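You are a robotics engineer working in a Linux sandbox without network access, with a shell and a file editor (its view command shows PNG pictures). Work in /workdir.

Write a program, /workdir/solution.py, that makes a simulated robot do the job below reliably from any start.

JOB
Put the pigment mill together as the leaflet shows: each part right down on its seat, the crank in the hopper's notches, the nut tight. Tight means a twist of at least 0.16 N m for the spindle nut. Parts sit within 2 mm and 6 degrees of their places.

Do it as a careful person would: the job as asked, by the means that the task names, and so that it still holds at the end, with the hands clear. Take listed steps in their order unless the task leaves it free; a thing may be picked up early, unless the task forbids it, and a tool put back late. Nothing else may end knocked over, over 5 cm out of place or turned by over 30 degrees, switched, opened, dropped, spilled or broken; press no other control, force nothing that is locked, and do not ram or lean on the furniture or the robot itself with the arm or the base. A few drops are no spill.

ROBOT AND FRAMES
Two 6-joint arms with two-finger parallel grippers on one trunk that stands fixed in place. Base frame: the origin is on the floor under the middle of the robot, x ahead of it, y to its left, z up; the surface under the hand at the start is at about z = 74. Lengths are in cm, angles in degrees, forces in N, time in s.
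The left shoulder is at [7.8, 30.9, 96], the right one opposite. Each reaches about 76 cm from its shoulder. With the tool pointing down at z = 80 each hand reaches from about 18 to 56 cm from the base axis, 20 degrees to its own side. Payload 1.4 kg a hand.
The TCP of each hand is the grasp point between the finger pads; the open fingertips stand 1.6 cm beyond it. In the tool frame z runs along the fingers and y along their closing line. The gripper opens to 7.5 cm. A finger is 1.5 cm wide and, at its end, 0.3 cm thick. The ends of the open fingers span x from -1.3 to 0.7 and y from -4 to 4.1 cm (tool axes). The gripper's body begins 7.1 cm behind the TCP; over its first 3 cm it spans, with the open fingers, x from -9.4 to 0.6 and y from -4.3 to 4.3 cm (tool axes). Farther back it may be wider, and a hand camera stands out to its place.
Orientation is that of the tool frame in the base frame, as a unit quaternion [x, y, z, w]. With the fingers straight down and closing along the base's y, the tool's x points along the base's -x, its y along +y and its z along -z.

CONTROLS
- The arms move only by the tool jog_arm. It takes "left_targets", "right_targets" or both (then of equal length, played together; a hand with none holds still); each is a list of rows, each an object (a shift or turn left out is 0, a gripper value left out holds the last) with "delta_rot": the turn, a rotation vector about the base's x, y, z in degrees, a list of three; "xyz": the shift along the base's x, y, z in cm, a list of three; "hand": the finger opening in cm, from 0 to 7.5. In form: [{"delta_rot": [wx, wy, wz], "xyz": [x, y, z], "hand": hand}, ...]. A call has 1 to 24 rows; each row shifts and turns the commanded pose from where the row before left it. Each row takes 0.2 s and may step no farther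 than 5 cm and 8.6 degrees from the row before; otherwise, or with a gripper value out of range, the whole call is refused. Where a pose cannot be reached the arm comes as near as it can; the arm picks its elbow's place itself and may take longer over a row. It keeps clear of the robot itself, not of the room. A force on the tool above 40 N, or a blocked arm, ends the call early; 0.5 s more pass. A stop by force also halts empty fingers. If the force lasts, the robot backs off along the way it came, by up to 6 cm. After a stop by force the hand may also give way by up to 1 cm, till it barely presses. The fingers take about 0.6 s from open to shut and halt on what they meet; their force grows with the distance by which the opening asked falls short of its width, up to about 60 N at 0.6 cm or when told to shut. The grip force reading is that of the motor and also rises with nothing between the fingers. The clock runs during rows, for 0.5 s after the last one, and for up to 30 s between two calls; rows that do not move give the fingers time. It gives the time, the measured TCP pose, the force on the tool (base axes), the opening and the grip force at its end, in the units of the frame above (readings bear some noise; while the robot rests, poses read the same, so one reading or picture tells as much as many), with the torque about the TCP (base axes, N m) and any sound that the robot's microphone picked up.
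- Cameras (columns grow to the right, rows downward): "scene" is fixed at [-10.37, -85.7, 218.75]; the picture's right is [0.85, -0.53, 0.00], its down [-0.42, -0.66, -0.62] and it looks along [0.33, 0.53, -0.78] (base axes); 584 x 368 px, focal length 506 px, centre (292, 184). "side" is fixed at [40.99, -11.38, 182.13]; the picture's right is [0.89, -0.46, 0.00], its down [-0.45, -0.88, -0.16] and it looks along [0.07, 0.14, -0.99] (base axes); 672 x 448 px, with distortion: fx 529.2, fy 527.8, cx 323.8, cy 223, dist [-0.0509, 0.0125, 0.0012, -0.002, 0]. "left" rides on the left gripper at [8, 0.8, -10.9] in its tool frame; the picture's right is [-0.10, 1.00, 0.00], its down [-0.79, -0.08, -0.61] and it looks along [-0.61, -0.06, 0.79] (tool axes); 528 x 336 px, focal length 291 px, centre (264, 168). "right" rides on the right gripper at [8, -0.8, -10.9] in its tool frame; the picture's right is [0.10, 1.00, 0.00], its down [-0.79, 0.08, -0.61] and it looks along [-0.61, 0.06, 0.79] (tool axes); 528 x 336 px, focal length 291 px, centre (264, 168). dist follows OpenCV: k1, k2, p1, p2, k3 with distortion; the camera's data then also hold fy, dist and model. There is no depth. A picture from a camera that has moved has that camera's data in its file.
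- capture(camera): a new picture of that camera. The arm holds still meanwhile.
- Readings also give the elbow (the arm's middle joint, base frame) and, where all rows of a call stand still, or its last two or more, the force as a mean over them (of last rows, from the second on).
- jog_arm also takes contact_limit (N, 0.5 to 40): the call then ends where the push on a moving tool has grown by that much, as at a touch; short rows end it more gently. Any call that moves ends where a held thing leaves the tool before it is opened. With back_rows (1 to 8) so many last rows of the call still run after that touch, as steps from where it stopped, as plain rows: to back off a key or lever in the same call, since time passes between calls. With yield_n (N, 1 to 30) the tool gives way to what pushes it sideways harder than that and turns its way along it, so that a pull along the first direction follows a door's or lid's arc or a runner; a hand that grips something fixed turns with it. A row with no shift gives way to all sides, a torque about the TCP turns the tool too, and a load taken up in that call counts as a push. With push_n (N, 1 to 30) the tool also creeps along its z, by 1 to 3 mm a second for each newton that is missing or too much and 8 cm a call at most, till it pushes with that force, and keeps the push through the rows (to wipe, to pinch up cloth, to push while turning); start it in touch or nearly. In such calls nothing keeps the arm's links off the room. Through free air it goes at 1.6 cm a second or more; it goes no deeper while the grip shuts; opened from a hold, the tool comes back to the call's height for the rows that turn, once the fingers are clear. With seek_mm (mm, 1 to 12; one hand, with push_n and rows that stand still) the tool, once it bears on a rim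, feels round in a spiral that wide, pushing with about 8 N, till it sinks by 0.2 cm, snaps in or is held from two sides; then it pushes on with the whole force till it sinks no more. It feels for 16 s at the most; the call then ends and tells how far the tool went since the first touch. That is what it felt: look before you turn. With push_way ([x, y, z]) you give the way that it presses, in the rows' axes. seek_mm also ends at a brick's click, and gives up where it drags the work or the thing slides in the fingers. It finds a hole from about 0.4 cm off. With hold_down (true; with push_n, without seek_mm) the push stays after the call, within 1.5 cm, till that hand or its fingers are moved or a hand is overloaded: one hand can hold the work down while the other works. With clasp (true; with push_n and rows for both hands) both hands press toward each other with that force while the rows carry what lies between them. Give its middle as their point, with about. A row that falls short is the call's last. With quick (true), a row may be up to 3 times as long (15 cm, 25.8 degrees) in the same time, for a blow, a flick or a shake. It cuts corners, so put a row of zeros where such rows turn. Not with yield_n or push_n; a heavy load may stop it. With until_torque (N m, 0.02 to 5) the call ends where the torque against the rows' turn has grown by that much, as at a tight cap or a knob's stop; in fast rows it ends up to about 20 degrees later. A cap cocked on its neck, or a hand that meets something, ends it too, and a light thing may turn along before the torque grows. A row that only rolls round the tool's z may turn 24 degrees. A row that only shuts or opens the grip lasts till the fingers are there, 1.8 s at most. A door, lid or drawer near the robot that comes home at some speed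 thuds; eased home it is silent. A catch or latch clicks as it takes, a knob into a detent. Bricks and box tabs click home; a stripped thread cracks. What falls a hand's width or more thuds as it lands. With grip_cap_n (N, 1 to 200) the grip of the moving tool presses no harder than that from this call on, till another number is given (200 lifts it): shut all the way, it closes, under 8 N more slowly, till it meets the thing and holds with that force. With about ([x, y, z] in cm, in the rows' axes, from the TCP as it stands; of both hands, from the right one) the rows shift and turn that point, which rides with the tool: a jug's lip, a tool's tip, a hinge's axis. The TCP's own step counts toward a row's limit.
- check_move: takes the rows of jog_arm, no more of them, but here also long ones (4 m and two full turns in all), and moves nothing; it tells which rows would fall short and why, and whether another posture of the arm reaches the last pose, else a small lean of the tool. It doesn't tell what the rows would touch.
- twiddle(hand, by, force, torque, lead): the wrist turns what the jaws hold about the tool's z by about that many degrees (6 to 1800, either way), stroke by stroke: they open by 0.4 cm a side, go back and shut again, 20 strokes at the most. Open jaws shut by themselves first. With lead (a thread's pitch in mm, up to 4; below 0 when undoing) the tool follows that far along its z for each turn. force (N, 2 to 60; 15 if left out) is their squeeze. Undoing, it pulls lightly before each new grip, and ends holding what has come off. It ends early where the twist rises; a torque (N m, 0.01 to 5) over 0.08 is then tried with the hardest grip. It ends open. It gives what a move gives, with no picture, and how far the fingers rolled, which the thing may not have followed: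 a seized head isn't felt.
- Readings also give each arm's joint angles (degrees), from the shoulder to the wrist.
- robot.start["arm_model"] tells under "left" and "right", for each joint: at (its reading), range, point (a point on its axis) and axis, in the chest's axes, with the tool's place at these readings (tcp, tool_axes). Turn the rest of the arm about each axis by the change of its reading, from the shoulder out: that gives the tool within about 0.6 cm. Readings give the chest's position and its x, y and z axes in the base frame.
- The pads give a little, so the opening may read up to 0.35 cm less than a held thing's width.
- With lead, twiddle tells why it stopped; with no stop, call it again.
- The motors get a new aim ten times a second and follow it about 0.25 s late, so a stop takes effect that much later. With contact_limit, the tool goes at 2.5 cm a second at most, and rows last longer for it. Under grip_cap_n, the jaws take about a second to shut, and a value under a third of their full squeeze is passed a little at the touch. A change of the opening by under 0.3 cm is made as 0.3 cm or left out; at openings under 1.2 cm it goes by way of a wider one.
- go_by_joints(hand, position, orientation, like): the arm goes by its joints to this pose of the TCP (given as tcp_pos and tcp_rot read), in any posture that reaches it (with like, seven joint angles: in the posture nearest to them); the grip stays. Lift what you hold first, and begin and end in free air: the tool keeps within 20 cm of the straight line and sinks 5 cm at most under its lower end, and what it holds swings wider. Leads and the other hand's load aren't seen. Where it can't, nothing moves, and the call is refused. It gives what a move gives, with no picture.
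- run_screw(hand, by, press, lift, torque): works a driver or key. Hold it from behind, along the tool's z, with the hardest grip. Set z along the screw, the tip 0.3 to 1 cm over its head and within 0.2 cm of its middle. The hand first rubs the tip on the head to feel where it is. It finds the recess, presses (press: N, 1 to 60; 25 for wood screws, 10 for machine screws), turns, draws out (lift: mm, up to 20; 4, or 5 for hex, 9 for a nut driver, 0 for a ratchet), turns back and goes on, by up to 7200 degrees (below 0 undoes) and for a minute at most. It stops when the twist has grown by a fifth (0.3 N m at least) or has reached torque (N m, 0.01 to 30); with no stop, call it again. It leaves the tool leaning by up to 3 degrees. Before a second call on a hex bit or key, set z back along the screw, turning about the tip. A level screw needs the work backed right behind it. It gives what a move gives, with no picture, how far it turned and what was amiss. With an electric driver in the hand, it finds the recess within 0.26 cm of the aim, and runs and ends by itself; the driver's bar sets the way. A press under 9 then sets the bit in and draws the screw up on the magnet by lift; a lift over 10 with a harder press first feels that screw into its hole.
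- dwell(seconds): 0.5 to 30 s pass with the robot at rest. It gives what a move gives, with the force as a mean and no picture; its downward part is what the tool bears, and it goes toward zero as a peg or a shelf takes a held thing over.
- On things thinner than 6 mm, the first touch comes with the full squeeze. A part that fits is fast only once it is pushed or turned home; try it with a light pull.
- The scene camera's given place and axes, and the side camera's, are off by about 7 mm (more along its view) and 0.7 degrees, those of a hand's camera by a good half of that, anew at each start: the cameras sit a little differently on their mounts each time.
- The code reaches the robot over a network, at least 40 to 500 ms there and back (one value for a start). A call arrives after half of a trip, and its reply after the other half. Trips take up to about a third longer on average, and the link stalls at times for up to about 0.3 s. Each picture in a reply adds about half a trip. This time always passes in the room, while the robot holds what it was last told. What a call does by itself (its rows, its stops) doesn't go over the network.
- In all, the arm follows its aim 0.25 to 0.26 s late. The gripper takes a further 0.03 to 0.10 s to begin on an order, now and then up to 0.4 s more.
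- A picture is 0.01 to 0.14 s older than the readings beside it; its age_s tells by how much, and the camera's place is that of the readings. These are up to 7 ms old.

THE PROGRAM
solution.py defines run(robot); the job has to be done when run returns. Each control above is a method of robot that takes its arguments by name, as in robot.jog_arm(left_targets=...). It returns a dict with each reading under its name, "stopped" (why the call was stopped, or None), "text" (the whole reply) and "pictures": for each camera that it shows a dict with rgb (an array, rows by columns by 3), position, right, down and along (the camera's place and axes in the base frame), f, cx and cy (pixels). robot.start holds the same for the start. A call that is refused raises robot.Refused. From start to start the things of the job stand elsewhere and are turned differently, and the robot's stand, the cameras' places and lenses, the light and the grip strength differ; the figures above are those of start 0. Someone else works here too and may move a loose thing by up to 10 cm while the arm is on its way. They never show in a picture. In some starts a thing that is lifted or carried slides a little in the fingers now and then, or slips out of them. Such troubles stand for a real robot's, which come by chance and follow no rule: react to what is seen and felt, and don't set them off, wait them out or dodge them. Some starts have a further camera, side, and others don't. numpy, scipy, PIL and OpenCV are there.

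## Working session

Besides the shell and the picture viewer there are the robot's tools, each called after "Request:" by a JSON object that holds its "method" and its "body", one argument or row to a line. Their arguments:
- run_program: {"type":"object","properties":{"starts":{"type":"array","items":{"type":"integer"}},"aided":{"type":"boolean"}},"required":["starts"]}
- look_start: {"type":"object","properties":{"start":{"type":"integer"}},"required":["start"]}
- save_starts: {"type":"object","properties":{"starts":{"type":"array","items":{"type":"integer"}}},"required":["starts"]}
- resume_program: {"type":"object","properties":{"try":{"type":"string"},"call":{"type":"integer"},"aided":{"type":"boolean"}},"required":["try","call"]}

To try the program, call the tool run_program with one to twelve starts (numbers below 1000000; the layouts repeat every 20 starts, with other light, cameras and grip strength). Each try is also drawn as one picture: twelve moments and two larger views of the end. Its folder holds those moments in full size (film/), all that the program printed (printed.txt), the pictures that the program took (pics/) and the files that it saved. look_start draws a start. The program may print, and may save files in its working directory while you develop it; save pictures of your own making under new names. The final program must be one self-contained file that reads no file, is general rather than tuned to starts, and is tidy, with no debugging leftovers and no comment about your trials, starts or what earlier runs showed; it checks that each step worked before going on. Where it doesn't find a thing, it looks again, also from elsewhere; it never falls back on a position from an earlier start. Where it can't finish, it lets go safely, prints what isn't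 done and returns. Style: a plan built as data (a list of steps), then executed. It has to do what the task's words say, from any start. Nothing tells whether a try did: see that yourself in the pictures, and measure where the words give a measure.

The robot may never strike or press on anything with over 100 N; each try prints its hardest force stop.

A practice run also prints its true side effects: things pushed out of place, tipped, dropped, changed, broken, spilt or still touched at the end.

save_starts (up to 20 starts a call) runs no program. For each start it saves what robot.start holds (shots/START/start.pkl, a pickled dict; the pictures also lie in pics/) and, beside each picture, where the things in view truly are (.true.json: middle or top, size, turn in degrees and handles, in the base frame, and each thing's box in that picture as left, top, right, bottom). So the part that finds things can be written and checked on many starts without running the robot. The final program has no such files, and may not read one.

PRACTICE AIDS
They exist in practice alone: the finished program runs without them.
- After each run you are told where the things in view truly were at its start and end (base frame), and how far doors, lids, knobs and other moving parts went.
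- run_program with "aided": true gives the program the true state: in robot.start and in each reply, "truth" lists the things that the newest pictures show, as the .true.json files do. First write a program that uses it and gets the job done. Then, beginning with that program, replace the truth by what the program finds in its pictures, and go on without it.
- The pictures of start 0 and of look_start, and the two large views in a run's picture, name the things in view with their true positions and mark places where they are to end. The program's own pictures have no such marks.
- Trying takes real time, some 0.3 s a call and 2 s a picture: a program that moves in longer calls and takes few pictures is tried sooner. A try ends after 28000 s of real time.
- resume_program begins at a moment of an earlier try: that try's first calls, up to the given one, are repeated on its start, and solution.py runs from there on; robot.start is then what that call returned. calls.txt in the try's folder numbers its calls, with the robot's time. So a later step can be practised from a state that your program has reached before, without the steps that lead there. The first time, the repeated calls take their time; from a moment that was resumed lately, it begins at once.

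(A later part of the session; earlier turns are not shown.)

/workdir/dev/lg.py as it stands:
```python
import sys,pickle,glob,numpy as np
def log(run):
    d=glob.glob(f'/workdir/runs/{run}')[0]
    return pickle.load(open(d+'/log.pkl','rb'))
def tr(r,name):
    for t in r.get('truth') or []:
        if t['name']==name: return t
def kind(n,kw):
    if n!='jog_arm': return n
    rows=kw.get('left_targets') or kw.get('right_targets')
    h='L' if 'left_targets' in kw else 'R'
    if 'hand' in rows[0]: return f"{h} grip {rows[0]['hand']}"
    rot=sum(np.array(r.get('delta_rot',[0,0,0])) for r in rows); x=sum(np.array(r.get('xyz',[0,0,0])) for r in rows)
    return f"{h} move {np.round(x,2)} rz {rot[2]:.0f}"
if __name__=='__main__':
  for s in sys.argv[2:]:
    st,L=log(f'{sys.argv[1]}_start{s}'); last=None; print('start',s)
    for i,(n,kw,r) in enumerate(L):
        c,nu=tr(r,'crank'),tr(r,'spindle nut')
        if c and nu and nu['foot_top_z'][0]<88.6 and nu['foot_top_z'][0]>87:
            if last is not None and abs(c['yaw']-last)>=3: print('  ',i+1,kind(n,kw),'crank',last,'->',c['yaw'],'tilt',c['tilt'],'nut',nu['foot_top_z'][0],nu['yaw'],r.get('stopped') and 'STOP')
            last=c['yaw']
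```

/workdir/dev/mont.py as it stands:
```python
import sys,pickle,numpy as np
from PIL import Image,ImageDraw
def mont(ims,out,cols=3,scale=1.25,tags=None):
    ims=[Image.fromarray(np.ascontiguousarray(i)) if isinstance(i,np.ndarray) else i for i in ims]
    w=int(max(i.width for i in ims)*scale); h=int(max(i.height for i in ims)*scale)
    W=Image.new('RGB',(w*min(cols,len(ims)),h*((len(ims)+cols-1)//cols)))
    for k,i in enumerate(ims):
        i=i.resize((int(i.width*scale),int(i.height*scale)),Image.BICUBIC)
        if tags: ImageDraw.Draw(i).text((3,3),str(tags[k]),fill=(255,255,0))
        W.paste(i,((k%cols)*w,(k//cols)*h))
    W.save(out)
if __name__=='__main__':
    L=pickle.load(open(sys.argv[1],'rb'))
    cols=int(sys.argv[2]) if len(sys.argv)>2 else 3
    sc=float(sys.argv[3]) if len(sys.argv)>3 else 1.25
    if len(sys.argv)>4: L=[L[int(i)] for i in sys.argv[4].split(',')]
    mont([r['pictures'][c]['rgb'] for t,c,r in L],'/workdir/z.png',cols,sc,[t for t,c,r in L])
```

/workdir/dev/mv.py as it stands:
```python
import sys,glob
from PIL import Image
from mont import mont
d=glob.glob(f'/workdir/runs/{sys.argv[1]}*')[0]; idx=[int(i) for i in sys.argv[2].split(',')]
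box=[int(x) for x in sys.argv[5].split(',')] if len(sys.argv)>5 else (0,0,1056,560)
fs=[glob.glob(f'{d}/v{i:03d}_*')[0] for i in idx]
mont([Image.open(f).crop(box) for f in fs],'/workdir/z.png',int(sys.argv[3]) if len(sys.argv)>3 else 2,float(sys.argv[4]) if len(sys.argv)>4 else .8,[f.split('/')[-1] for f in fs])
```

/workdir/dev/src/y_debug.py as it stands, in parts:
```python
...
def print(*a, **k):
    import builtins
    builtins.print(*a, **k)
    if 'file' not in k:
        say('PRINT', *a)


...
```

```bash
cd /workdir/runs; for s in 0 1; do echo == $s; tail -n 75 014_start$s/dbg.txt | cut -c1-220; done
```

```text
== 0
[ 387  400.6] 99 right regrip_nut mill 0.59 Y:runn -89 runn 0.59 copp 0.55 cran 0.58 spin 0.62
[ 392  409.4]     swing hd -7.3 z 13.092 F [-6.2 -5.5 -0.4] T [-0.04  0.03  0.08] w 3.06 17.1 {'cran': -91.0, 'spin': 34.0, 'mill': -90.0}
[ 395  413.4] 100 right regrip_nut mill 0.59 Y:runn -89 runn 0.57 copp 0.52 cran 0.54 spin 0.58
[ 400  421.8]     swing hd -6.7 z 13.073 F [-5.1 -4.4  2.9] T [0.03 0.05 0.12] w 3.12 17.0 {'cran': -91.0, 'spin': -37.0, 'mill': -90.0}
[ 403  425.8] 101 right regrip_nut mill 0.58 Y:runn -89 runn 0.57 copp 0.52 cran 0.53 spin 0.58
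[ 408  434.3]     swing hd -6.5 z 13.051 F [-4.5 -3.3  0.6] T [-0.14  0.09  0.08] w 3.08 15.9 {'cran': -91.0, 'spin': -111.0, 'mill': -90.0}
[ 411  438.3] 102 right regrip_nut mill 0.57 Y:runn -89 runn 0.57 copp 0.54 cran 0.56 spin 0.58
[ 416  446.7]     swing hd -6.9 z 13.025 F [-5.3 -4.9  0.7] T [-0.01  0.09  0.04] w 3.12 16.2 {'cran': -91.0, 'spin': 177.0, 'mill': -90.0}
[ 419  450.8] 103 right regrip_nut mill 0.60 Y:runn -89 runn 0.58 copp 0.54 cran 0.54 spin 0.59
[ 424  459.1]     swing hd -6.7 z 13.002 F [-5.1 -4.7  0.7] T [-0.03  0.06  0.05] w 3.1 17.5 {'cran': -92.0, 'spin': 103.0, 'mill': -90.0}
[ 427  463.1] 104 right regrip_nut mill 0.59 Y:runn -89 runn 0.59 copp 0.55 cran 0.59 spin 0.64
[ 432  472.1]     swing hd -7.4 z 12.975 F [-5.5 -5.  -0.1] T [0.   0.03 0.12] w 3.08 17.2 {'cran': -92.0, 'spin': 32.0, 'mill': -90.0}
[ 435  476.0] 105 right regrip_nut mill 0.60 Y:runn -89 runn 0.59 copp 0.55 cran 0.58 spin 0.60
[ 440  484.6]     swing hd -7.6 z 12.953 F [-5.6 -5.1  0.5] T [ 0.   -0.05  0.08] w 3.15 17.0 {'cran': -92.0, 'spin': -41.0, 'mill': -90.0}
[ 443  488.6] 106 right regrip_nut mill 0.58 Y:runn -89 runn 0.57 copp 0.55 cran 0.56 spin 0.60
[ 448  496.8]     swing hd -6.6 z 12.924 F [-6.8 -4.6 -0.4] T [0.04 0.13 0.06] w 3.06 16.7 {'cran': -92.0, 'spin': -113.0, 'mill': -90.0}
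[ 451  500.8] 107 right regrip_nut mill 0.60 Y:runn -89 runn 0.59 copp 0.55 cran 0.57 spin 0.62
[ 456  510.7]     swing hd -7.5 z 12.898 F [-5.3 -4.1  0. ] T [-0.1   0.03  0.09] w 3.12 17.0 {'cran': -92.0, 'spin': 175.0, 'mill': -90.0}
[ 459  514.7] 108 right regrip_nut mill 0.61 Y:runn -89 runn 0.59 copp 0.54 cran 0.55 spin 0.59
[ 464  522.9]     swing hd -6.7 z 12.88 F [-6.2 -4.4  1.8] T [0.03 0.04 0.1 ] w 3.08 16.7 {'cran': -92.0, 'spin': 101.0, 'mill': -90.0}
[ 467  526.9] 109 right regrip_nut mill 0.61 Y:runn -89 runn 0.58 copp 0.52 cran 0.55 spin 0.62
[ 472  535.2]     swing hd -6.7 z 12.86 F [-5.3 -4.5  0. ] T [-0.04  0.01  0.1 ] w 3.1 15.7 {'cran': -92.0, 'spin': 30.0, 'mill': -90.0}
[ 475  539.2] 110 right regrip_nut mill 0.57 Y:runn -89 runn 0.57 copp 0.55 cran 0.59 spin 0.60
[ 480  547.3]     swing hd -6.8 z 12.831 F [-6.1 -4.3  0.2] T [-0.08  0.07  0.09] w 3.12 17.1 {'cran': -92.0, 'spin': -44.0, 'mill': -90.0}
[ 483  551.3] 111 right regrip_nut mill 0.59 Y:runn -89 runn 0.57 copp 0.52 cran 0.52 spin 0.60
[ 488  559.7]     swing hd -6.8 z 12.808 F [-5.1 -4.3  0. ] T [-0.02  0.01  0.06] w 3.08 15.4 {'cran': -92.0, 'spin': -115.0, 'mill': -90.0}
[ 491  563.6] 112 right regrip_nut mill 0.60 Y:runn -89 runn 0.60 copp 0.57 cran 0.57 spin 0.57
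[ 496  571.9]     swing hd -6.2 z 12.784 F [-6.7 -4.3  0.8] T [-0.01  0.04  0.09] w 3.15 17.2 {'cran': -92.0, 'spin': 173.0, 'mill': -90.0}
[ 499  575.9] 113 right regrip_nut mill 0.57 Y:runn -89 runn 0.56 copp 0.51 cran 0.52 spin 0.58
[ 504  584.2]     swing hd -6.9 z 12.76 F [-6.  -5.4  0.2] T [0.04 0.02 0.1 ] w 3.06 18.4 {'cran': -92.0, 'spin': 99.0, 'mill': -90.0}
[ 507  588.3] 114 right regrip_nut mill 0.56 Y:runn -89 runn 0.55 copp 0.51 cran 0.53 spin 0.61
[ 512  596.8]     swing hd -6.8 z 12.734 F [-5.8 -3.9 -0.3] T [-0.02  0.08  0.09] w 3.12 16.8 {'cran': -92.0, 'spin': 27.0, 'mill': -90.0}
[ 515  600.7] 115 right regrip_nut mill 0.59 Y:runn -89 runn 0.58 copp 0.53 cran 0.56 spin 0.57
[ 520  609.1]     swing hd -7.1 z 12.71 F [-6.4 -4.4  0.6] T [0.04 0.09 0.02] w 3.1 16.4 {'cran': -92.0, 'spin': -47.0, 'mill': -90.0}
[ 523  613.1] 116 right regrip_nut mill 0.59 Y:runn -89 runn 0.59 copp 0.54 cran 0.54 spin 0.59
[ 528  621.6]     swing hd -6.5 z 12.685 F [-5.2 -4.6  0.2] T [-0.11 -0.01  0.08] w 3.06 17.2 {'cran': -92.0, 'spin': -115.0, 'mill': -90.0}
[ 531  625.9] 117 right regrip_nut mill 0.60 Y:runn -89 runn 0.59 copp 0.53 cran 0.55 spin 0.61
[ 534  632.9]     swing hd -5.8 z 12.663 F [-5.1 -3.9  2.6] T [-0.08 -0.01  0.13] w 3.12 17.4 {'cran': -92.0, 'spin': 173.0, 'mill': -90.0}
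[ 537  637.0] 118 right regrip_nut mill 0.58 Y:runn -89 runn 0.57 copp 0.52 cran 0.52 spin 0.59
[ 542  645.5]     swing hd -6.8 z 12.636 F [-6.  -5.2  0. ] T [0.15 0.07 0.1 ] w 3.06 15.7 {'cran': -92.0, 'spin': 99.0, 'mill': -90.0}
[ 545  649.4] 119 right regrip_nut mill 0.59 Y:runn -89 runn 0.58 copp 0.54 cran 0.56 spin 0.60
[ 550  658.1]     swing hd -6.7 z 12.614 F [-6.1 -3.5  1.7] T [-0.01  0.04  0.07] w 3.12 17.2 {'cran': -92.0, 'spin': 27.0, 'mill': -90.0}
[ 553  662.0] 120 right regrip_nut mill 0.58 Y:runn -89 runn 0.59 copp 0.55 cran 0.55 spin 0.60
[ 558  670.5]     swing hd -7.5 z 12.587 F [-6.6 -4.4 -0.5] T [-0.03  0.05  0.07] w 3.1 17.1 {'cran': -92.0, 'spin': -47.0, 'mill': -90.0}
[ 561  674.3] 121 right regrip_nut mill 0.60 Y:runn -89 runn 0.60 copp 0.55 cran 0.56 spin 0.62
[ 566  681.8]    STOPPED stopped in row 5 (right hand): the torque grew by the amount asked; the commanded pose is 
[ 566  681.8]     swing hd 40.9 z 12.57 F [-5.4 -2.1 -0.1] T [ 0.06 -0.11 -0.27] w 3.06 16.0 {'cran': -91.0, 'spin': -66.0, 'mill': -90.0}
[ 569  685.0] 122 right regrip_nut mill 0.60 Y:runn -89 runn 0.58 copp 0.53 cran 0.57 spin 0.63
[ 574  691.3]     swing hd 48.6 z 12.558 F [3.4 1.  4.5] T [-0.09 -0.02  0.18] w 3.08 27.1 {'cran': -91.0, 'spin': -66.0, 'mill': -90.0}
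[ 575  692.1]     swing hd 47.3 z 12.558 F [3.  1.6 4.1] T [-0.1  -0.05  0.2 ] w 3.08 25.7 {'cran': -91.0, 'spin': -66.0, 'mill': -90.0}
[ 576  692.9]     swing hd 45.4 z 12.558 F [3.2 1.9 3.1] T [-0.04 -0.05  0.17] w 3.08 25.5 {'cran': -91.0, 'spin': -66.0, 'mill': -90.0}
[ 577  693.7]     swing hd 43.8 z 12.558 F [4.1 1.2 3.4] T [-0.05 -0.05  0.15] w 3.06 28.8 {'cran': -91.0, 'spin': -66.0, 'mill': -90.0}
[ 578  694.5]     swing hd 42.4 z 12.558 F [3.2 1.6 3. ] T [-0.04  0.    0.23] w 3.04 27.6 {'cran': -91.0, 'spin': -66.0, 'mill': -90.0}
[ 579  695.3]     swing hd 40.8 z 12.558 F [3.  1.6 3.4] T [0.   0.02 0.23] w 3.04 27.5 {'cran': -91.0, 'spin': -67.0, 'mill': -90.0}
[ 580  696.1]     swing hd 39.2 z 12.558 F [-2.  -1.8  1.3] T [0.06 0.07 0.3 ] w 3.04 27.3 {'cran': -91.0, 'spin': -68.0, 'mill': -90.0}
[ 581  696.9]     swing hd 37.7 z 12.558 F [4.2 1.3 2.4] T [0.   0.09 0.29] w 3.04 27.5 {'cran': -91.0, 'spin': -69.0, 'mill': -90.0}
[ 582  697.7]     swing hd 36.1 z 12.558 F [2.6 0.4 3.8] T [0.02 0.16 0.29] w 3.04 27.2 {'cran': -91.0, 'spin': -70.0, 'mill': -90.0}
[ 583  698.5]     swing hd 35.0 z 12.558 F [2.3 0.8 2.8] T [-0.03  0.12  0.34] w 3.01 27.4 {'cran': -91.0, 'spin': -71.0, 'mill': -90.0}
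[ 584  699.3]     swing hd 33.4 z 12.558 F [-3.7 -3.2 -0.3] T [0.12 0.01 0.34] w 3.01 27.0 {'cran': -91.0, 'spin': -73.0, 'mill': -90.0}
[ 585  700.0]     swing hd 31.7 z 12.558 F [-4.6 -3.  -0.2] T [ 0.11 -0.01  0.36] w 3.01 27.3 {'cran': -91.0, 'spin': -75.0, 'mill': -90.0}
[ 586  700.8]     swing hd 29.9 z 12.558 F [3.5 0.5 2.3] T [0.11 0.24 0.35] w 3.04 27.2 {'cran': -91.0, 'spin': -76.0, 'mill': -90.0}
[ 587  701.6]     swing hd 28.2 z 12.558 F [-3.  -3.8  0.3] T [0.18 0.08 0.38] w 3.04 26.5 {'cran': -91.0, 'spin': -78.0, 'mill': -90.0}
[ 588  702.4]     swing hd 26.7 z 12.558 F [-3.7 -5.3 -0.2] T [0.15 0.08 0.45] w 3.04 26.9 {'cran': -91.0, 'spin': -79.0, 'mill': -90.0}
[ 589  703.2]     swing hd 26.6 z 12.558 F [2.9 2.2 1.9] T [-0.05  0.18 -0.01] w 3.04 26.5 {'cran': -91.0, 'spin': -79.0, 'mill': -90.0}
[ 589  703.2] SNUG True idle 0.08
[ 591  706.4] SAVED 5
[ 593  709.2] 123 left watch mill 0.61 beds 0.54 runn 0.61 copp 0.61 cran 0.64 spin 0.49
[ 594  709.2] 124 left straighten_crank mill 0.62 beds 0.53 Y:runn -89 runn 0.63 copp 0.62 cran 0.66 spin 0.48
[ 596  713.0] 125 right watch mill 0.67 beds 0.47 runn 0.64 copp 0.66 cran 0.73 spin 0.62
[ 597  713.0] 126 right straighten_crank mill 0.67 beds 0.44 Y:runn -88 runn 0.65 copp 0.67 cran 0.75 spin 0.58
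[ 597  713.0] SAVED 6
[ 598  713.0] 127 left inspect mill 0.63 beds 0.55 runn 0.62 copp 0.62 cran 0.64 spin 0.54
[ 599  713.0] 128 right inspect mill 0.66 beds 0.48 runn 0.64 copp 0.67 cran 0.74 spin 0.59
[ 599  713.0] SAVED 7
[ 599  713.0] PRINT The mill is put together.
== 1
[ 369  398.1] 99 right regrip_nut mill 0.60 Y:runn -92 runn 0.62 copp 0.59 cran 0.61 spin 0.60
[ 374  406.9]     swing hd -10.7 z 13.045 F [-5.  -3.5 -0.4] T [-0.05  0.    0.1 ] w 3.12 15.7 {'cran': -87.0, 'spin': -92.0, 'mill': -90.0}
[ 377  410.9] 100 right regrip_nut mill 0.62 Y:runn -92 runn 0.66 copp 0.64 cran 0.68 spin 0.60
[ 382  419.0]     swing hd -8.8 z 13.017 F [-5.6 -4.  -0.4] T [0.   0.01 0.1 ] w 3.09 16.6 {'cran': -87.0, 'spin': -165.0, 'mill': -90.0}
[ 385  422.9] 101 right regrip_nut mill 0.62 Y:runn -92 runn 0.64 copp 0.60 cran 0.62 spin 0.59
[ 390  432.6]     swing hd -10.3 z 12.987 F [2.7 2.5 5.2] T [-0.09  0.12  0.11] w 3.07 16.4 {'cran': -87.0, 'spin': 126.0, 'mill': -90.0}
[ 393  437.0] 102 right regrip_nut mill 0.61 Y:runn -92 runn 0.65 copp 0.61 cran 0.62 spin 0.54
[ 398  445.2]     swing hd -10.0 z 12.964 F [0.9 0.  2.1] T [-0.1   0.09  0.07] w 3.14 15.6 {'cran': -87.0, 'spin': 54.0, 'mill': -90.0}
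[ 401  449.1] 103 right regrip_nut mill 0.61 Y:runn -92 runn 0.61 copp 0.59 cran 0.61 spin 0.61
[ 406  458.3]     swing hd -10.4 z 12.944 F [-5.8 -4.2  2.4] T [-0.04  0.04  0.08] w 3.05 15.6 {'cran': -87.0, 'spin': -21.0, 'mill': -90.0}
[ 409  462.3] 104 right regrip_nut mill 0.61 Y:runn -92 runn 0.65 copp 0.60 cran 0.63 spin 0.53
[ 414  470.6]     swing hd -9.1 z 12.921 F [-5.5 -3.9 -0.3] T [-0.13  0.01  0.1 ] w 3.14 15.5 {'cran': -87.0, 'spin': -92.0, 'mill': -90.0}
[ 417  474.5] 105 right regrip_nut mill 0.63 Y:runn -92 runn 0.64 copp 0.61 cran 0.62 spin 0.65
[ 422  482.5]     swing hd -8.8 z 12.897 F [-4.9 -3.5 -0.8] T [-0.11  0.06  0.09] w 3.09 15.8 {'cran': -87.0, 'spin': -165.0, 'mill': -90.0}
[ 425  486.4] 106 right regrip_nut mill 0.61 Y:runn -92 runn 0.63 copp 0.58 cran 0.60 spin 0.59
[ 430  494.4]     swing hd -10.3 z 12.869 F [-1.5 -2.4  0. ] T [-0.14 -0.01  0.12] w 3.07 15.9 {'cran': -87.0, 'spin': 126.0, 'mill': -90.0}
[ 433  498.5] 107 right regrip_nut mill 0.63 Y:runn -92 runn 0.61 copp 0.61 cran 0.64 spin 0.64
[ 437  505.7]     swing hd -8.7 z 12.847 F [-6.  -3.7  0.2] T [-0.03  0.03  0.06] w 3.14 16.8 {'cran': -87.0, 'spin': 55.0, 'mill': -90.0}
[ 440  509.6] 108 right regrip_nut mill 0.60 Y:runn -92 runn 0.63 copp 0.59 cran 0.59 spin 0.53
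[ 445  517.7]     swing hd -9.3 z 12.821 F [-5.5 -3.9  0.5] T [-0.08  0.03  0.14] w 3.05 16.5 {'cran': -87.0, 'spin': -19.0, 'mill': -90.0}
[ 448  521.6] 109 right regrip_nut mill 0.62 Y:runn -92 runn 0.62 copp 0.59 cran 0.61 spin 0.63
[ 453  530.1]     swing hd -9.6 z 12.803 F [-3.4 -2.7  0.1] T [-0.08  0.02  0.1 ] w 3.11 15.8 {'cran': -87.0, 'spin': -90.0, 'mill': -90.0}
[ 456  534.0] 110 right regrip_nut mill 0.64 Y:runn -92 runn 0.63 copp 0.58 cran 0.60 spin 0.63
[ 461  542.3]     swing hd -9.2 z 12.783 F [-6.6 -4.3  1.8] T [-0.03  0.05  0.04] w 3.12 16.3 {'cran': -87.0, 'spin': -163.0, 'mill': -90.0}
[ 464  546.2] 111 right regrip_nut mill 0.62 Y:runn -92 runn 0.63 copp 0.59 cran 0.60 spin 0.65
[ 469  554.3]     swing hd -9.2 z 12.758 F [-5.4 -4.   2.3] T [-0.14  0.02  0.09] w 3.07 16.2 {'cran': -87.0, 'spin': 127.0, 'mill': -90.0}
[ 472  558.1] 112 right regrip_nut mill 0.62 Y:runn -93 runn 0.64 copp 0.60 cran 0.63 spin 0.66
[ 477  566.1]     swing hd -9.3 z 12.732 F [-5.4 -4.5  1.3] T [-0.03  0.01  0.08] w 3.14 16.2 {'cran': -87.0, 'spin': 56.0, 'mill': -90.0}
[ 480  570.2] 113 right regrip_nut mill 0.64 Y:runn -93 runn 0.63 copp 0.60 cran 0.61 spin 0.64
[ 484  577.6]     swing hd -9.1 z 12.708 F [-4.8 -4.3 -0.3] T [-0.08  0.07  0.08] w 3.07 15.4 {'cran': -87.0, 'spin': -19.0, 'mill': -90.0}
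[ 487  581.4] 114 right regrip_nut mill 0.63 Y:runn -92 runn 0.66 copp 0.61 cran 0.62 spin 0.65
[ 492  589.3]     swing hd -8.9 z 12.682 F [-4.6 -4.7 -0.2] T [-0.09  0.04  0.11] w 3.11 15.4 {'cran': -87.0, 'spin': -90.0, 'mill': -90.0}
[ 495  593.4] 115 right regrip_nut mill 0.65 Y:runn -93 runn 0.64 copp 0.60 cran 0.62 spin 0.67
[ 500  602.0]     swing hd -10.0 z 12.665 F [-4.8 -3.6 -0.6] T [-0.13  0.07  0.04] w 3.12 15.6 {'cran': -87.0, 'spin': -164.0, 'mill': -90.0}
[ 503  605.9] 116 right regrip_nut mill 0.61 Y:runn -92 runn 0.63 copp 0.59 cran 0.60 spin 0.65
[ 508  615.4]     swing hd -10.2 z 12.634 F [-3.8 -2.4  2. ] T [-0.1   0.    0.06] w 3.05 15.8 {'cran': -87.0, 'spin': 126.0, 'mill': -90.0}
[ 511  619.8] 117 right regrip_nut mill 0.62 Y:runn -93 runn 0.63 copp 0.59 cran 0.59 spin 0.64
[ 516  627.8]     swing hd -9.0 z 12.612 F [-6.1 -4.4  0.4] T [-0.03  0.06  0.09] w 3.14 16.0 {'cran': -87.0, 'spin': 56.0, 'mill': -90.0}
[ 519  631.6] 118 right regrip_nut mill 0.62 Y:runn -93 runn 0.65 copp 0.61 cran 0.61 spin 0.58
[ 524  640.4]     swing hd -9.6 z 12.586 F [-3.7 -3.   2.6] T [-0.14  0.08  0.06] w 3.09 15.5 {'cran': -87.0, 'spin': -19.0, 'mill': -90.0}
[ 527  644.1] 119 right regrip_nut mill 0.60 Y:runn -93 runn 0.63 copp 0.58 cran 0.58 spin 0.59
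[ 532  655.9]    STOPPED stopped in row 19 (right hand): the torque grew by the amount asked; the commanded pose is
[ 532  655.9]     swing hd 9.5 z 12.563 F [1.5 0.8 0.7] T [-0.04  0.04 -0.16] w 3.04 15.9 {'cran': -87.0, 'spin': -63.0, 'mill': -90.0}
[ 535  659.0] 120 right regrip_nut mill 0.63 Y:runn -93 runn 0.65 copp 0.61 cran 0.65 spin 0.55
[ 540  665.6]     swing hd 45.8 z 12.546 F [-4.  -1.4  0.7] T [-0.01 -0.12  0.11] w 3.07 30.8 {'cran': -87.0, 'spin': -63.0, 'mill': -90.0}
[ 541  666.4]     swing hd 44.9 z 12.546 F [3.  1.9 3.3] T [-0.09  0.03  0.07] w 3.07 31.0 {'cran': -87.0, 'spin': -63.0, 'mill': -90.0}
[ 542  667.1]     swing hd 43.2 z 12.546 F [3.8 2.1 2.9] T [-0.1   0.    0.04] w 3.05 29.6 {'cran': -87.0, 'spin': -63.0, 'mill': -90.0}
[ 543  667.9]     swing hd 42.1 z 12.546 F [3.4 1.8 3.8] T [-0.09  0.03  0.1 ] w 3.02 28.7 {'cran': -87.0, 'spin': -63.0, 'mill': -90.0}
[ 544  668.7]     swing hd 40.6 z 12.546 F [3.3 1.3 4. ] T [-0.07  0.03  0.26] w 3.02 28.7 {'cran': -87.0, 'spin': -63.0, 'mill': -90.0}
[ 545  669.5]     swing hd 39.5 z 12.546 F [3.  1.6 3. ] T [-0.1   0.04  0.26] w 3.02 29.1 {'cran': -87.0, 'spin': -63.0, 'mill': -90.0}
[ 546  670.2]     swing hd 37.9 z 12.546 F [ 0.6 -0.2  1.7] T [-0.12  0.    0.27] w 3.02 27.8 {'cran': -87.0, 'spin': -64.0, 'mill': -90.0}
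[ 547  671.0]     swing hd 36.4 z 12.546 F [3.8 0.5 3.1] T [0.03 0.14 0.26] w 3.02 28.9 {'cran': -87.0, 'spin': -66.0, 'mill': -90.0}
[ 548  671.8]     swing hd 35.1 z 12.546 F [2.2 1.3 4.8] T [-0.11  0.15  0.32] w 3.02 28.4 {'cran': -87.0, 'spin': -67.0, 'mill': -90.0}
[ 549  672.5]     swing hd 33.3 z 12.546 F [ 0.3 -0.4  3.4] T [-0.11  0.05  0.27] w 3.02 28.4 {'cran': -87.0, 'spin': -68.0, 'mill': -90.0}
[ 550  673.3]     swing hd 31.7 z 12.546 F [-0.4 -1.1  1.7] T [0.05 0.14 0.33] w 3.02 29.0 {'cran': -87.0, 'spin': -69.0, 'mill': -90.0}
[ 551  674.0]     swing hd 30.1 z 12.546 F [-0.7 -2.3  1.4] T [0.15 0.16 0.31] w 3.02 28.6 {'cran': -87.0, 'spin': -70.0, 'mill': -90.0}
[ 552  674.8]     swing hd 28.4 z 12.546 F [-3.6 -3.7 -0.3] T [0.22 0.16 0.3 ] w 3.02 29.0 {'cran': -87.0, 'spin': -72.0, 'mill': -90.0}
[ 553  675.7]     swing hd 26.7 z 12.546 F [-3.3 -4.1 -0.5] T [0.14 0.03 0.33] w 3.02 28.9 {'cran': -87.0, 'spin': -73.0, 'mill': -90.0}
[ 554  676.5]     swing hd 25.2 z 12.546 F [-5.4 -5.5  0.8] T [0.21 0.07 0.39] w 3.02 28.6 {'cran': -87.0, 'spin': -74.0, 'mill': -90.0}
[ 555  677.2]     swing hd 23.5 z 12.546 F [-3.  -3.1  0.8] T [0.21 0.07 0.37] w 3.02 29.4 {'cran': -87.0, 'spin': -76.0, 'mill': -90.0}
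[ 556  678.0]     swing hd 21.7 z 12.546 F [-5.4 -5.5  0.6] T [0.22 0.12 0.36] w 3.02 29.3 {'cran': -87.0, 'spin': -78.0, 'mill': -90.0}
[ 557  678.7]     swing hd 20.0 z 12.546 F [-5.9 -5.6  0. ] T [0.27 0.08 0.33] w 3.04 29.7 {'cran': -87.0, 'spin': -79.0, 'mill': -91.0}
[ 558  679.5]     swing hd 18.5 z 12.546 F [-5.7 -5.4  0.4] T [0.19 0.08 0.46] w 3.04 29.9 {'cran': -87.0, 'spin': -80.0, 'mill': -91.0}
[ 559  680.3]     swing hd 18.7 z 12.546 F [1.3 0.6 4.6] T [0.01 0.16 0.02] w 3.04 30.3 {'cran': -87.0, 'spin': -80.0, 'mill': -91.0}
[ 559  680.3] SNUG True idle 0.09
[ 561  683.0] SAVED 5
[ 563  686.0] 121 left watch mill 0.65 beds 0.54 runn 0.64 copp 0.62 cran 0.70 spin 0.47
[ 564  686.0] 122 left straighten_crank mill 0.65 beds 0.49 Y:runn -93 runn 0.61 copp 0.62 cran 0.68 spin 0.49
[ 566  689.9] 123 right watch mill 0.69 beds 0.58 runn 0.68 copp 0.65 cran 0.72 spin 0.53
[ 567  689.9] 124 right straighten_crank mill 0.70 beds 0.56 Y:runn -92 runn 0.70 copp 0.68 cran 0.72 spin 0.58
[ 567  689.9] SAVED 6
[ 568  689.9] 125 left inspect mill 0.68 beds 0.53 runn 0.65 copp 0.64 cran 0.70 spin 0.53
[ 569  689.9] 126 right inspect mill 0.68 beds 0.50 runn 0.66 copp 0.65 cran 0.70 spin 0.57
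[ 569  689.9] SAVED 7
[ 569  689.9] PRINT The mill is put together.
```

```bash
cd /workdir/runs; grep -n "PLAN crank" 014_start10/dbg.txt | head; awk '/PLAN crank/{f=1} f' 014_start10/dbg.txt | cut -c1-250 | head -60; ls 014_start10
```

```text
94:[ 190  190.6] PLAN crank right [18.23 40.    0.91] TRUE [59.8, -29.0, 78.1] yaw -90.0 tilt 0 foot 76.1
104:[ 233  238.9] PLAN crank right [17.96 40.    0.4 ] TRUE [59.1, -29.9, 76.9] yaw -82.0 tilt 90 foot 75.2
[ 190  190.6] PLAN crank right [18.23 40.    0.91] TRUE [59.8, -29.0, 78.1] yaw -90.0 tilt 0 foot 76.1
[ 193  194.8] 57 left watch mill 0.72 beds 0.58 runn 0.67 copp 0.66 cran 0.64 spin 0.61
[ 197  200.7] 58 right approach Y:cran -89 cran 0.80
[ 202  204.6] 59 right approach spin 0.47 cran 0.72
[ 205  206.8] 60 right approach spin 0.53 cran 0.75
[ 211  212.0] 61 right carry spin 0.51 cran 0.76
[ 215  218.1] 62 right confirm mill 0.53 beds 0.41 runn 0.46 copp 0.39 cran 0.18!
[ 216  218.1] 63 left confirm mill 0.67 beds 0.64 runn 0.56 copp 0.55 spin 0.60 cran 0.20!
[ 216  218.1] PRINT Trying again: lost sight of the crank.
[ 231  235.3]     sink -0.38 behind 0.58 [  8.1  -26.72] [-5.3 -0.1  7.6]
[ 233  238.9] PLAN crank right [17.96 40.    0.4 ] TRUE [59.1, -29.9, 76.9] yaw -82.0 tilt 90 foot 75.2
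[ 239  245.6] 64 right approach Y:cran -89 cran 0.11! S:cran 0.58@[ 97.3 -22.9  75.6] y-66 t7
[ 239  245.6] PRINT Trying again: no way to grip the crank.
[ 239  245.6] PRINT Trying again: no way to grip the crank.
[ 239  245.6] PRINT Trying again: no way to grip the crank.
[ 239  245.6] PRINT Trying again: no way to grip the crank.
[ 239  245.6] PRINT Stopped: gave up on the crank. Not done: lay the crank in the hopper's notches; screw the nut on and tighten it; turn the crank as the leaflet shows it; check that all parts sit right.
calls.txt
dbg.txt
film
film.png
log.pkl
pics
printed.txt
solution.py
state_0.pkl
state_1.pkl
state_2.pkl
state_3.pkl
v000_l_find.jpg
v001_r_find.jpg
v002_r_watch.jpg
v003_l_approach.jpg
v004_l_approach.jpg
v005_l_approach.jpg
v006_l_carry.jpg
v007_l_confirm.jpg
v008_r_confirm.jpg
v009_l_confirm.jpg
v010_r_confirm.jpg
v011_l_confirm.jpg
v012_r_confirm.jpg
v013_l_confirm.jpg
v014_r_confirm.jpg
v015_l_confirm.jpg
v016_r_confirm.jpg
v017_l_confirm.jpg
v018_r_confirm.jpg
v019_l_watch.jpg
v020_r_approach.jpg
v021_r_approach.jpg
v022_r_approach.jpg
v023_r_carry.jpg
v024_r_confirm.jpg
v025_l_confirm.jpg
v026_r_confirm.jpg
v027_l_confirm.jpg
v028_r_confirm.jpg
v029_l_confirm.jpg
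v030_r_confirm.jpg
v031_l_confirm.jpg
v032_r_confirm.jpg
v033_l_confirm.jpg
v034_r_confirm.jpg
v035_l_confirm.jpg
v036_r_confirm.jpg
v037_l_confirm.jpg
v038_r_watch.jpg
v039_l_approach.jpg
v040_l_approach.jpg
v041_l_approach.jpg
v042_l_carry.jpg
v043_l_confirm.jpg
v044_r_confirm.jpg
v045_l_confirm.jpg
v046_r_confirm.jpg
v047_l_confirm.jpg
v048_r_confirm.jpg
v049_l_confirm.jpg
v050_r_confirm.jpg
v051_l_confirm.jpg
v052_r_confirm.jpg
v053_l_confirm.jpg
v054_r_confirm.jpg
v055_l_confirm.jpg
v056_r_confirm.jpg
v057_l_watch.jpg
v058_r_approach.jpg
v059_r_approach.jpg
v060_r_approach.jpg
v061_r_carry.jpg
v062_r_confirm.jpg
v063_l_confirm.jpg
v064_r_approach.jpg
```

```bash
cd /workdir/runs; for d in 012_* 013_* 014_*; do echo -n "$d: "; grep "swing" $d/dbg.txt | tail -2 | head -1 | cut -c1-200; done; grep swing 013_start8/dbg.txt | tail -30 | cut -c1-170
```

```text
012_start4: 012_start5: 012_start6: 012_start7: 013_start10: 013_start11: 013_start12: 013_start13: 013_start14: 013_start15: 013_start16: 013_start17: 013_start18: 013_start19: 013_start8: 013_start9: 014_start0: [ 588  702.4]     swing hd 26.7 z 12.558 F [-3.7 -5.3 -0.2] T [0.15 0.08 0.45] w 3.04 26.9 {'cran': -91.0, 'spin': -79.0, 'mill': -90.0}
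014_start1: [ 558  679.5]     swing hd 18.5 z 12.546 F [-5.7 -5.4  0.4] T [0.19 0.08 0.46] w 3.04 29.9 {'cran': -87.0, 'spin': -80.0, 'mill': -91.0}
014_start10: 014_start11: [ 547  695.8]     swing hd 23.8 z 12.559 F [3.6 2.9 2.1] T [0.02 0.19 0.03] w 3.04 25.8 {'cran': -85.0, 'spin': -79.0, 'mill': -90.0}
014_start12: [ 566  755.9]     swing hd 25.0 z 12.524 F [-2.5 -4.2 -0.4] T [0.19 0.07 0.45] w 3.02 27.8 {'cran': -91.0, 'spin': -79.0, 'mill': -91.0}
014_start13: [ 631  739.5]     swing hd 22.5 z 12.538 F [4.7 3.1 0.4] T [-0.01  0.13  0.05] w 3.06 27.5 {'cran': -86.0, 'spin': -81.0, 'mill': -91.0}
014_start16: [ 606  735.4]     swing hd 27.3 z 12.55 F [-3.6 -4.6  0.2] T [0.24 0.14 0.44] w 3.04 26.6 {'cran': -89.0, 'spin': -79.0, 'mill': -91.0}
014_start18: [ 583  678.7]     swing hd 24.5 z 12.518 F [-3.7 -5.2  0.2] T [0.28 0.02 0.44] w 3.04 28.0 {'cran': -90.0, 'spin': -80.0, 'mill': -91.0}
014_start19: [ 580  945.7]     swing hd 23.8 z 12.528 F [ 1.7  0.9 -0.1] T [-0.05  0.02 -0.06] w 3.04 27.2 {'cran': -86.0, 'spin': -79.0, 'mill': -91.0}
014_start2: [ 578  799.0]     swing hd 27.5 z 12.553 F [-4.5 -3.2  1.1] T [ 0.15 -0.06  0.4 ] w 3.06 29.0 {'cran': -87.0, 'spin': -80.0, 'mill': -91.0}
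014_start3: [ 582  819.8]     swing hd 22.5 z 12.587 F [-4.1 -4.4  0.3] T [0.15 0.08 0.48] w 3.03 27.8 {'cran': -89.0, 'spin': -81.0, 'mill': -91.0}
014_start9: [ 564  849.7]     swing hd 24.5 z 12.544 F [4.1 3.8 3.7] T [-0.1   0.12  0.08] w 3.02 28.4 {'cran': -85.0, 'spin': -79.0, 'mill': -91.0}grep: 012_start4/dbg.txt: No such file or directory
grep: 012_start5/dbg.txt: No such file or directory
grep: 012_start6/dbg.txt: No such file or directory
grep: 012_start7/dbg.txt: No such file or directory
grep: 013_start10/dbg.txt: No such file or directory
grep: 013_start11/dbg.txt: No such file or directory
grep: 013_start12/dbg.txt: No such file or directory
grep: 013_start13/dbg.txt: No such file or directory
grep: 013_start14/dbg.txt: No such file or directory
grep: 013_start15/dbg.txt: No such file or directory
grep: 013_start16/dbg.txt: No such file or directory
grep: 013_start17/dbg.txt: No such file or directory
grep: 013_start18/dbg.txt: No such file or directory
grep: 013_start19/dbg.txt: No such file or directory
grep: 013_start8/dbg.txt: No such file or directory
grep: 013_start9/dbg.txt: No such file or directory
grep: 013_start8/dbg.txt: No such file or directory
```

```bash
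cd /workdir/dev; python3 mv.py 014_start10 60,61,62,63,64 2 0.8; python3 - <<'E'
import sys; sys.path.insert(0,'/workdir/dev')
from lg import *
st,L=log('014_start10')
for i,(n,kw,r) in enumerate(L):
    if 204<=i+1<=240:
        c=tr(r,'crank')
        print(i+1,kind(n,kw),r.get('right_grip_width'),r.get('right_finger_force'),r.get('right_tcp_pos'), c and (c['centre'],c['yaw'],c['tilt'],c['foot_top_z']), r.get('stopped'))
E
```

```text
204 R move [ 0.52 -0.04  0.66] rz 0 4.08 0.0 [59.54, -35.35, 78.99] ([59.8, -29.0, 78.1], -90.0, 0, [76.1, 80.1]) None
205 capture None None None ([59.8, -29.0, 78.1], -90.0, 0, [76.1, 80.1]) None
206 R move [-0.3   0.04  0.06] rz -0 4.08 0.1 [59.62, -35.42, 79.17] ([59.8, -29.0, 78.1], -90.0, 0, [76.1, 80.1]) None
207 R move [-0.   0.3  0.2] rz 1 4.08 0.0 [59.66, -35.31, 79.33] ([59.8, -29.0, 78.1], -90.0, 0, [76.1, 80.1]) None
208 R move [-0.32 -0.26 -0.33] rz -1 4.08 0.1 [59.5, -35.42, 79.2] ([59.8, -29.0, 78.1], -90.0, 0, [76.1, 80.1]) None
209 R grip 0.0 1.69 52.5 [59.38, -35.41, 79.19] ([59.8, -29.0, 78.1], -90.0, 0, [76.1, 80.1]) None
210 R move [ 0.02 -0.    3.2 ] rz -0 1.69 51.7 [59.21, -35.48, 81.95] ([59.6, -29.2, 80.7], -90.0, 1, [78.6, 82.8]) None
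211 capture None None None ([59.5, -29.2, 80.7], -90.0, 1, [78.6, 82.8]) None
212 R move [-0.2   0.03 12.49] rz -0 1.68 51.5 [59.16, -35.51, 94.55] ([59.6, -29.2, 93.3], -90.0, 1, [91.2, 95.4]) None
213 R move [-5.05 26.96 -0.56] rz 0 1.69 52.0 [53.63, -8.59, 94.12] ([52.0, -3.6, 89.5], -79.0, 57, [84.1, 94.9]) None
214 R move [ 0.24  0.26 -0.12] rz 0 1.69 51.4 [53.74, -8.69, 93.9] ([52.2, -3.8, 89.3], -80.0, 57, [83.9, 94.6]) None
215 capture None None None ([52.2, -3.8, 89.3], -80.0, 57, [83.9, 94.6]) None
216 capture None None None ([52.3, -3.8, 89.3], -80.0, 57, [84.0, 94.7]) None
217 R move [0 0 0] rz 0 1.69 52.1 [53.81, -8.72, 93.92] ([52.3, -3.8, 89.3], -80.0, 57, [84.0, 94.7]) None
218 R move [  5.31 -26.73   1.36] rz -1 1.69 52.2 [59.64, -35.38, 95.6] ([58.5, -30.3, 91.1], -83.0, 56, [85.9, 96.3]) None
219 R move [ -0.1    0.03 -14.99] rz 1 1.66 52.3 [59.18, -34.85, 80.82] ([57.6, -29.0, 78.3], -80.0, 57, [75.1, 81.5]) None
220 R move [ 0.29 -0.47 -0.08] rz -1 1.66 51.4 [59.37, -34.95, 80.66] ([57.7, -29.0, 78.2], -80.0, 58, [75.1, 81.3]) None
221 R move [-0.28  0.05 -0.7 ] rz 0 1.65 52.3 [59.53, -35.0, 80.28] ([57.9, -29.0, 78.1], -79.0, 61, [75.2, 81.0]) None
222 R move [ 0.15 -0.03 -0.35] rz 0 1.66 51.5 [59.66, -35.06, 79.91] ([58.0, -29.1, 77.9], -79.0, 60, [75.2, 80.6]) None
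223 R move [ 0.12 -0.02 -0.38] rz 0 1.66 51.8 [59.79, -35.07, 79.52] ([58.0, -29.1, 77.7], -78.0, 60, [75.3, 80.2]) None
224 R move [ 0.12 -0.02 -0.36] rz 0 1.68 52.2 [59.84, -35.12, 79.12] ([58.0, -29.2, 77.6], -78.0, 60, [75.1, 80.1]) None
225 R move [ 0.06 -0.01 -0.42] rz 0 1.68 52.0 [60.04, -35.14, 78.85] ([58.3, -29.2, 77.4], -79.0, 67, [75.1, 79.8]) None
226 R move [ 0.14 -0.02 -0.31] rz 0 1.69 51.9 [60.2, -35.12, 78.62] ([58.5, -29.1, 77.3], -79.0, 74, [75.1, 79.5]) None
227 R move [ 0.17 -0.03 -0.3 ] rz 0 1.69 52.0 [60.41, -35.12, 78.27] ([58.6, -29.1, 77.1], -79.0, 84, [75.2, 78.9]) None
228 R move [ 0.11 -0.02 -0.38] rz 0 1.68 51.8 [60.83, -35.23, 78.13] ([59.0, -29.3, 77.0], -78.0, 87, [75.2, 78.7]) None
229 R move [ 0.29 -0.05 -0.27] rz 0 1.68 52.1 [61.23, -35.35, 78.04] ([59.3, -29.4, 76.9], -77.0, 88, [75.2, 78.6]) None
230 R move [ 0.39 -0.07  0.  ] rz 0 1.66 52.2 [61.62, -35.5, 77.97] ([59.6, -29.6, 76.9], -76.0, 90, [75.2, 78.5]) None
231 R move [ 0.32 -0.06  0.06] rz 0 1.66 52.0 [61.77, -35.52, 77.97] ([59.7, -29.6, 76.9], -76.0, 90, [75.2, 78.5]) None
232 R grip 3.0 2.97 0.0 [61.87, -35.49, 78.11] ([59.8, -29.6, 76.9], -75.0, 90, [75.2, 78.5]) None
233 R move [-4.2  -0.97  3.83] rz 0 2.97 0.0 [57.44, -36.84, 80.81] ([59.1, -29.9, 76.9], -82.0, 90, [75.2, 78.5]) None
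234 R grip 4.1 4.06 0.1 [57.39, -36.81, 80.73] ([59.1, -29.9, 76.9], -82.0, 90, [75.2, 78.5]) None
235 R move [-0.19  0.04 13.88] rz -0 4.06 0.0 [57.45, -36.81, 94.85] ([59.1, -29.9, 76.9], -82.0, 90, [75.2, 78.5]) None
236 R move [ 4.21  1.19 -0.55] rz -1 4.06 0.0 [61.37, -35.43, 94.54] ([59.1, -29.9, 76.9], -82.0, 90, [75.2, 78.5]) None
237 R move [ 0.18  0.1  -8.81] rz 0 4.06 0.0 [60.83, -35.39, 85.43] ([59.1, -29.9, 76.9], -82.0, 90, [75.2, 78.5]) None
238 R move [ 1.08 -0.17  0.74] rz 0 4.06 0.0 [62.09, -35.53, 86.0] ([59.1, -29.9, 76.9], -82.0, 90, [75.2, 78.5]) None
239 capture None None None ([59.1, -29.9, 76.9], -82.0, 90, [75.2, 78.5]) None
240 L grip 7.5 4.06 0.1 [62.21, -35.52, 86.08] ([59.1, -29.9, 76.9], -82.0, 90, [75.2, 78.5]) None
```

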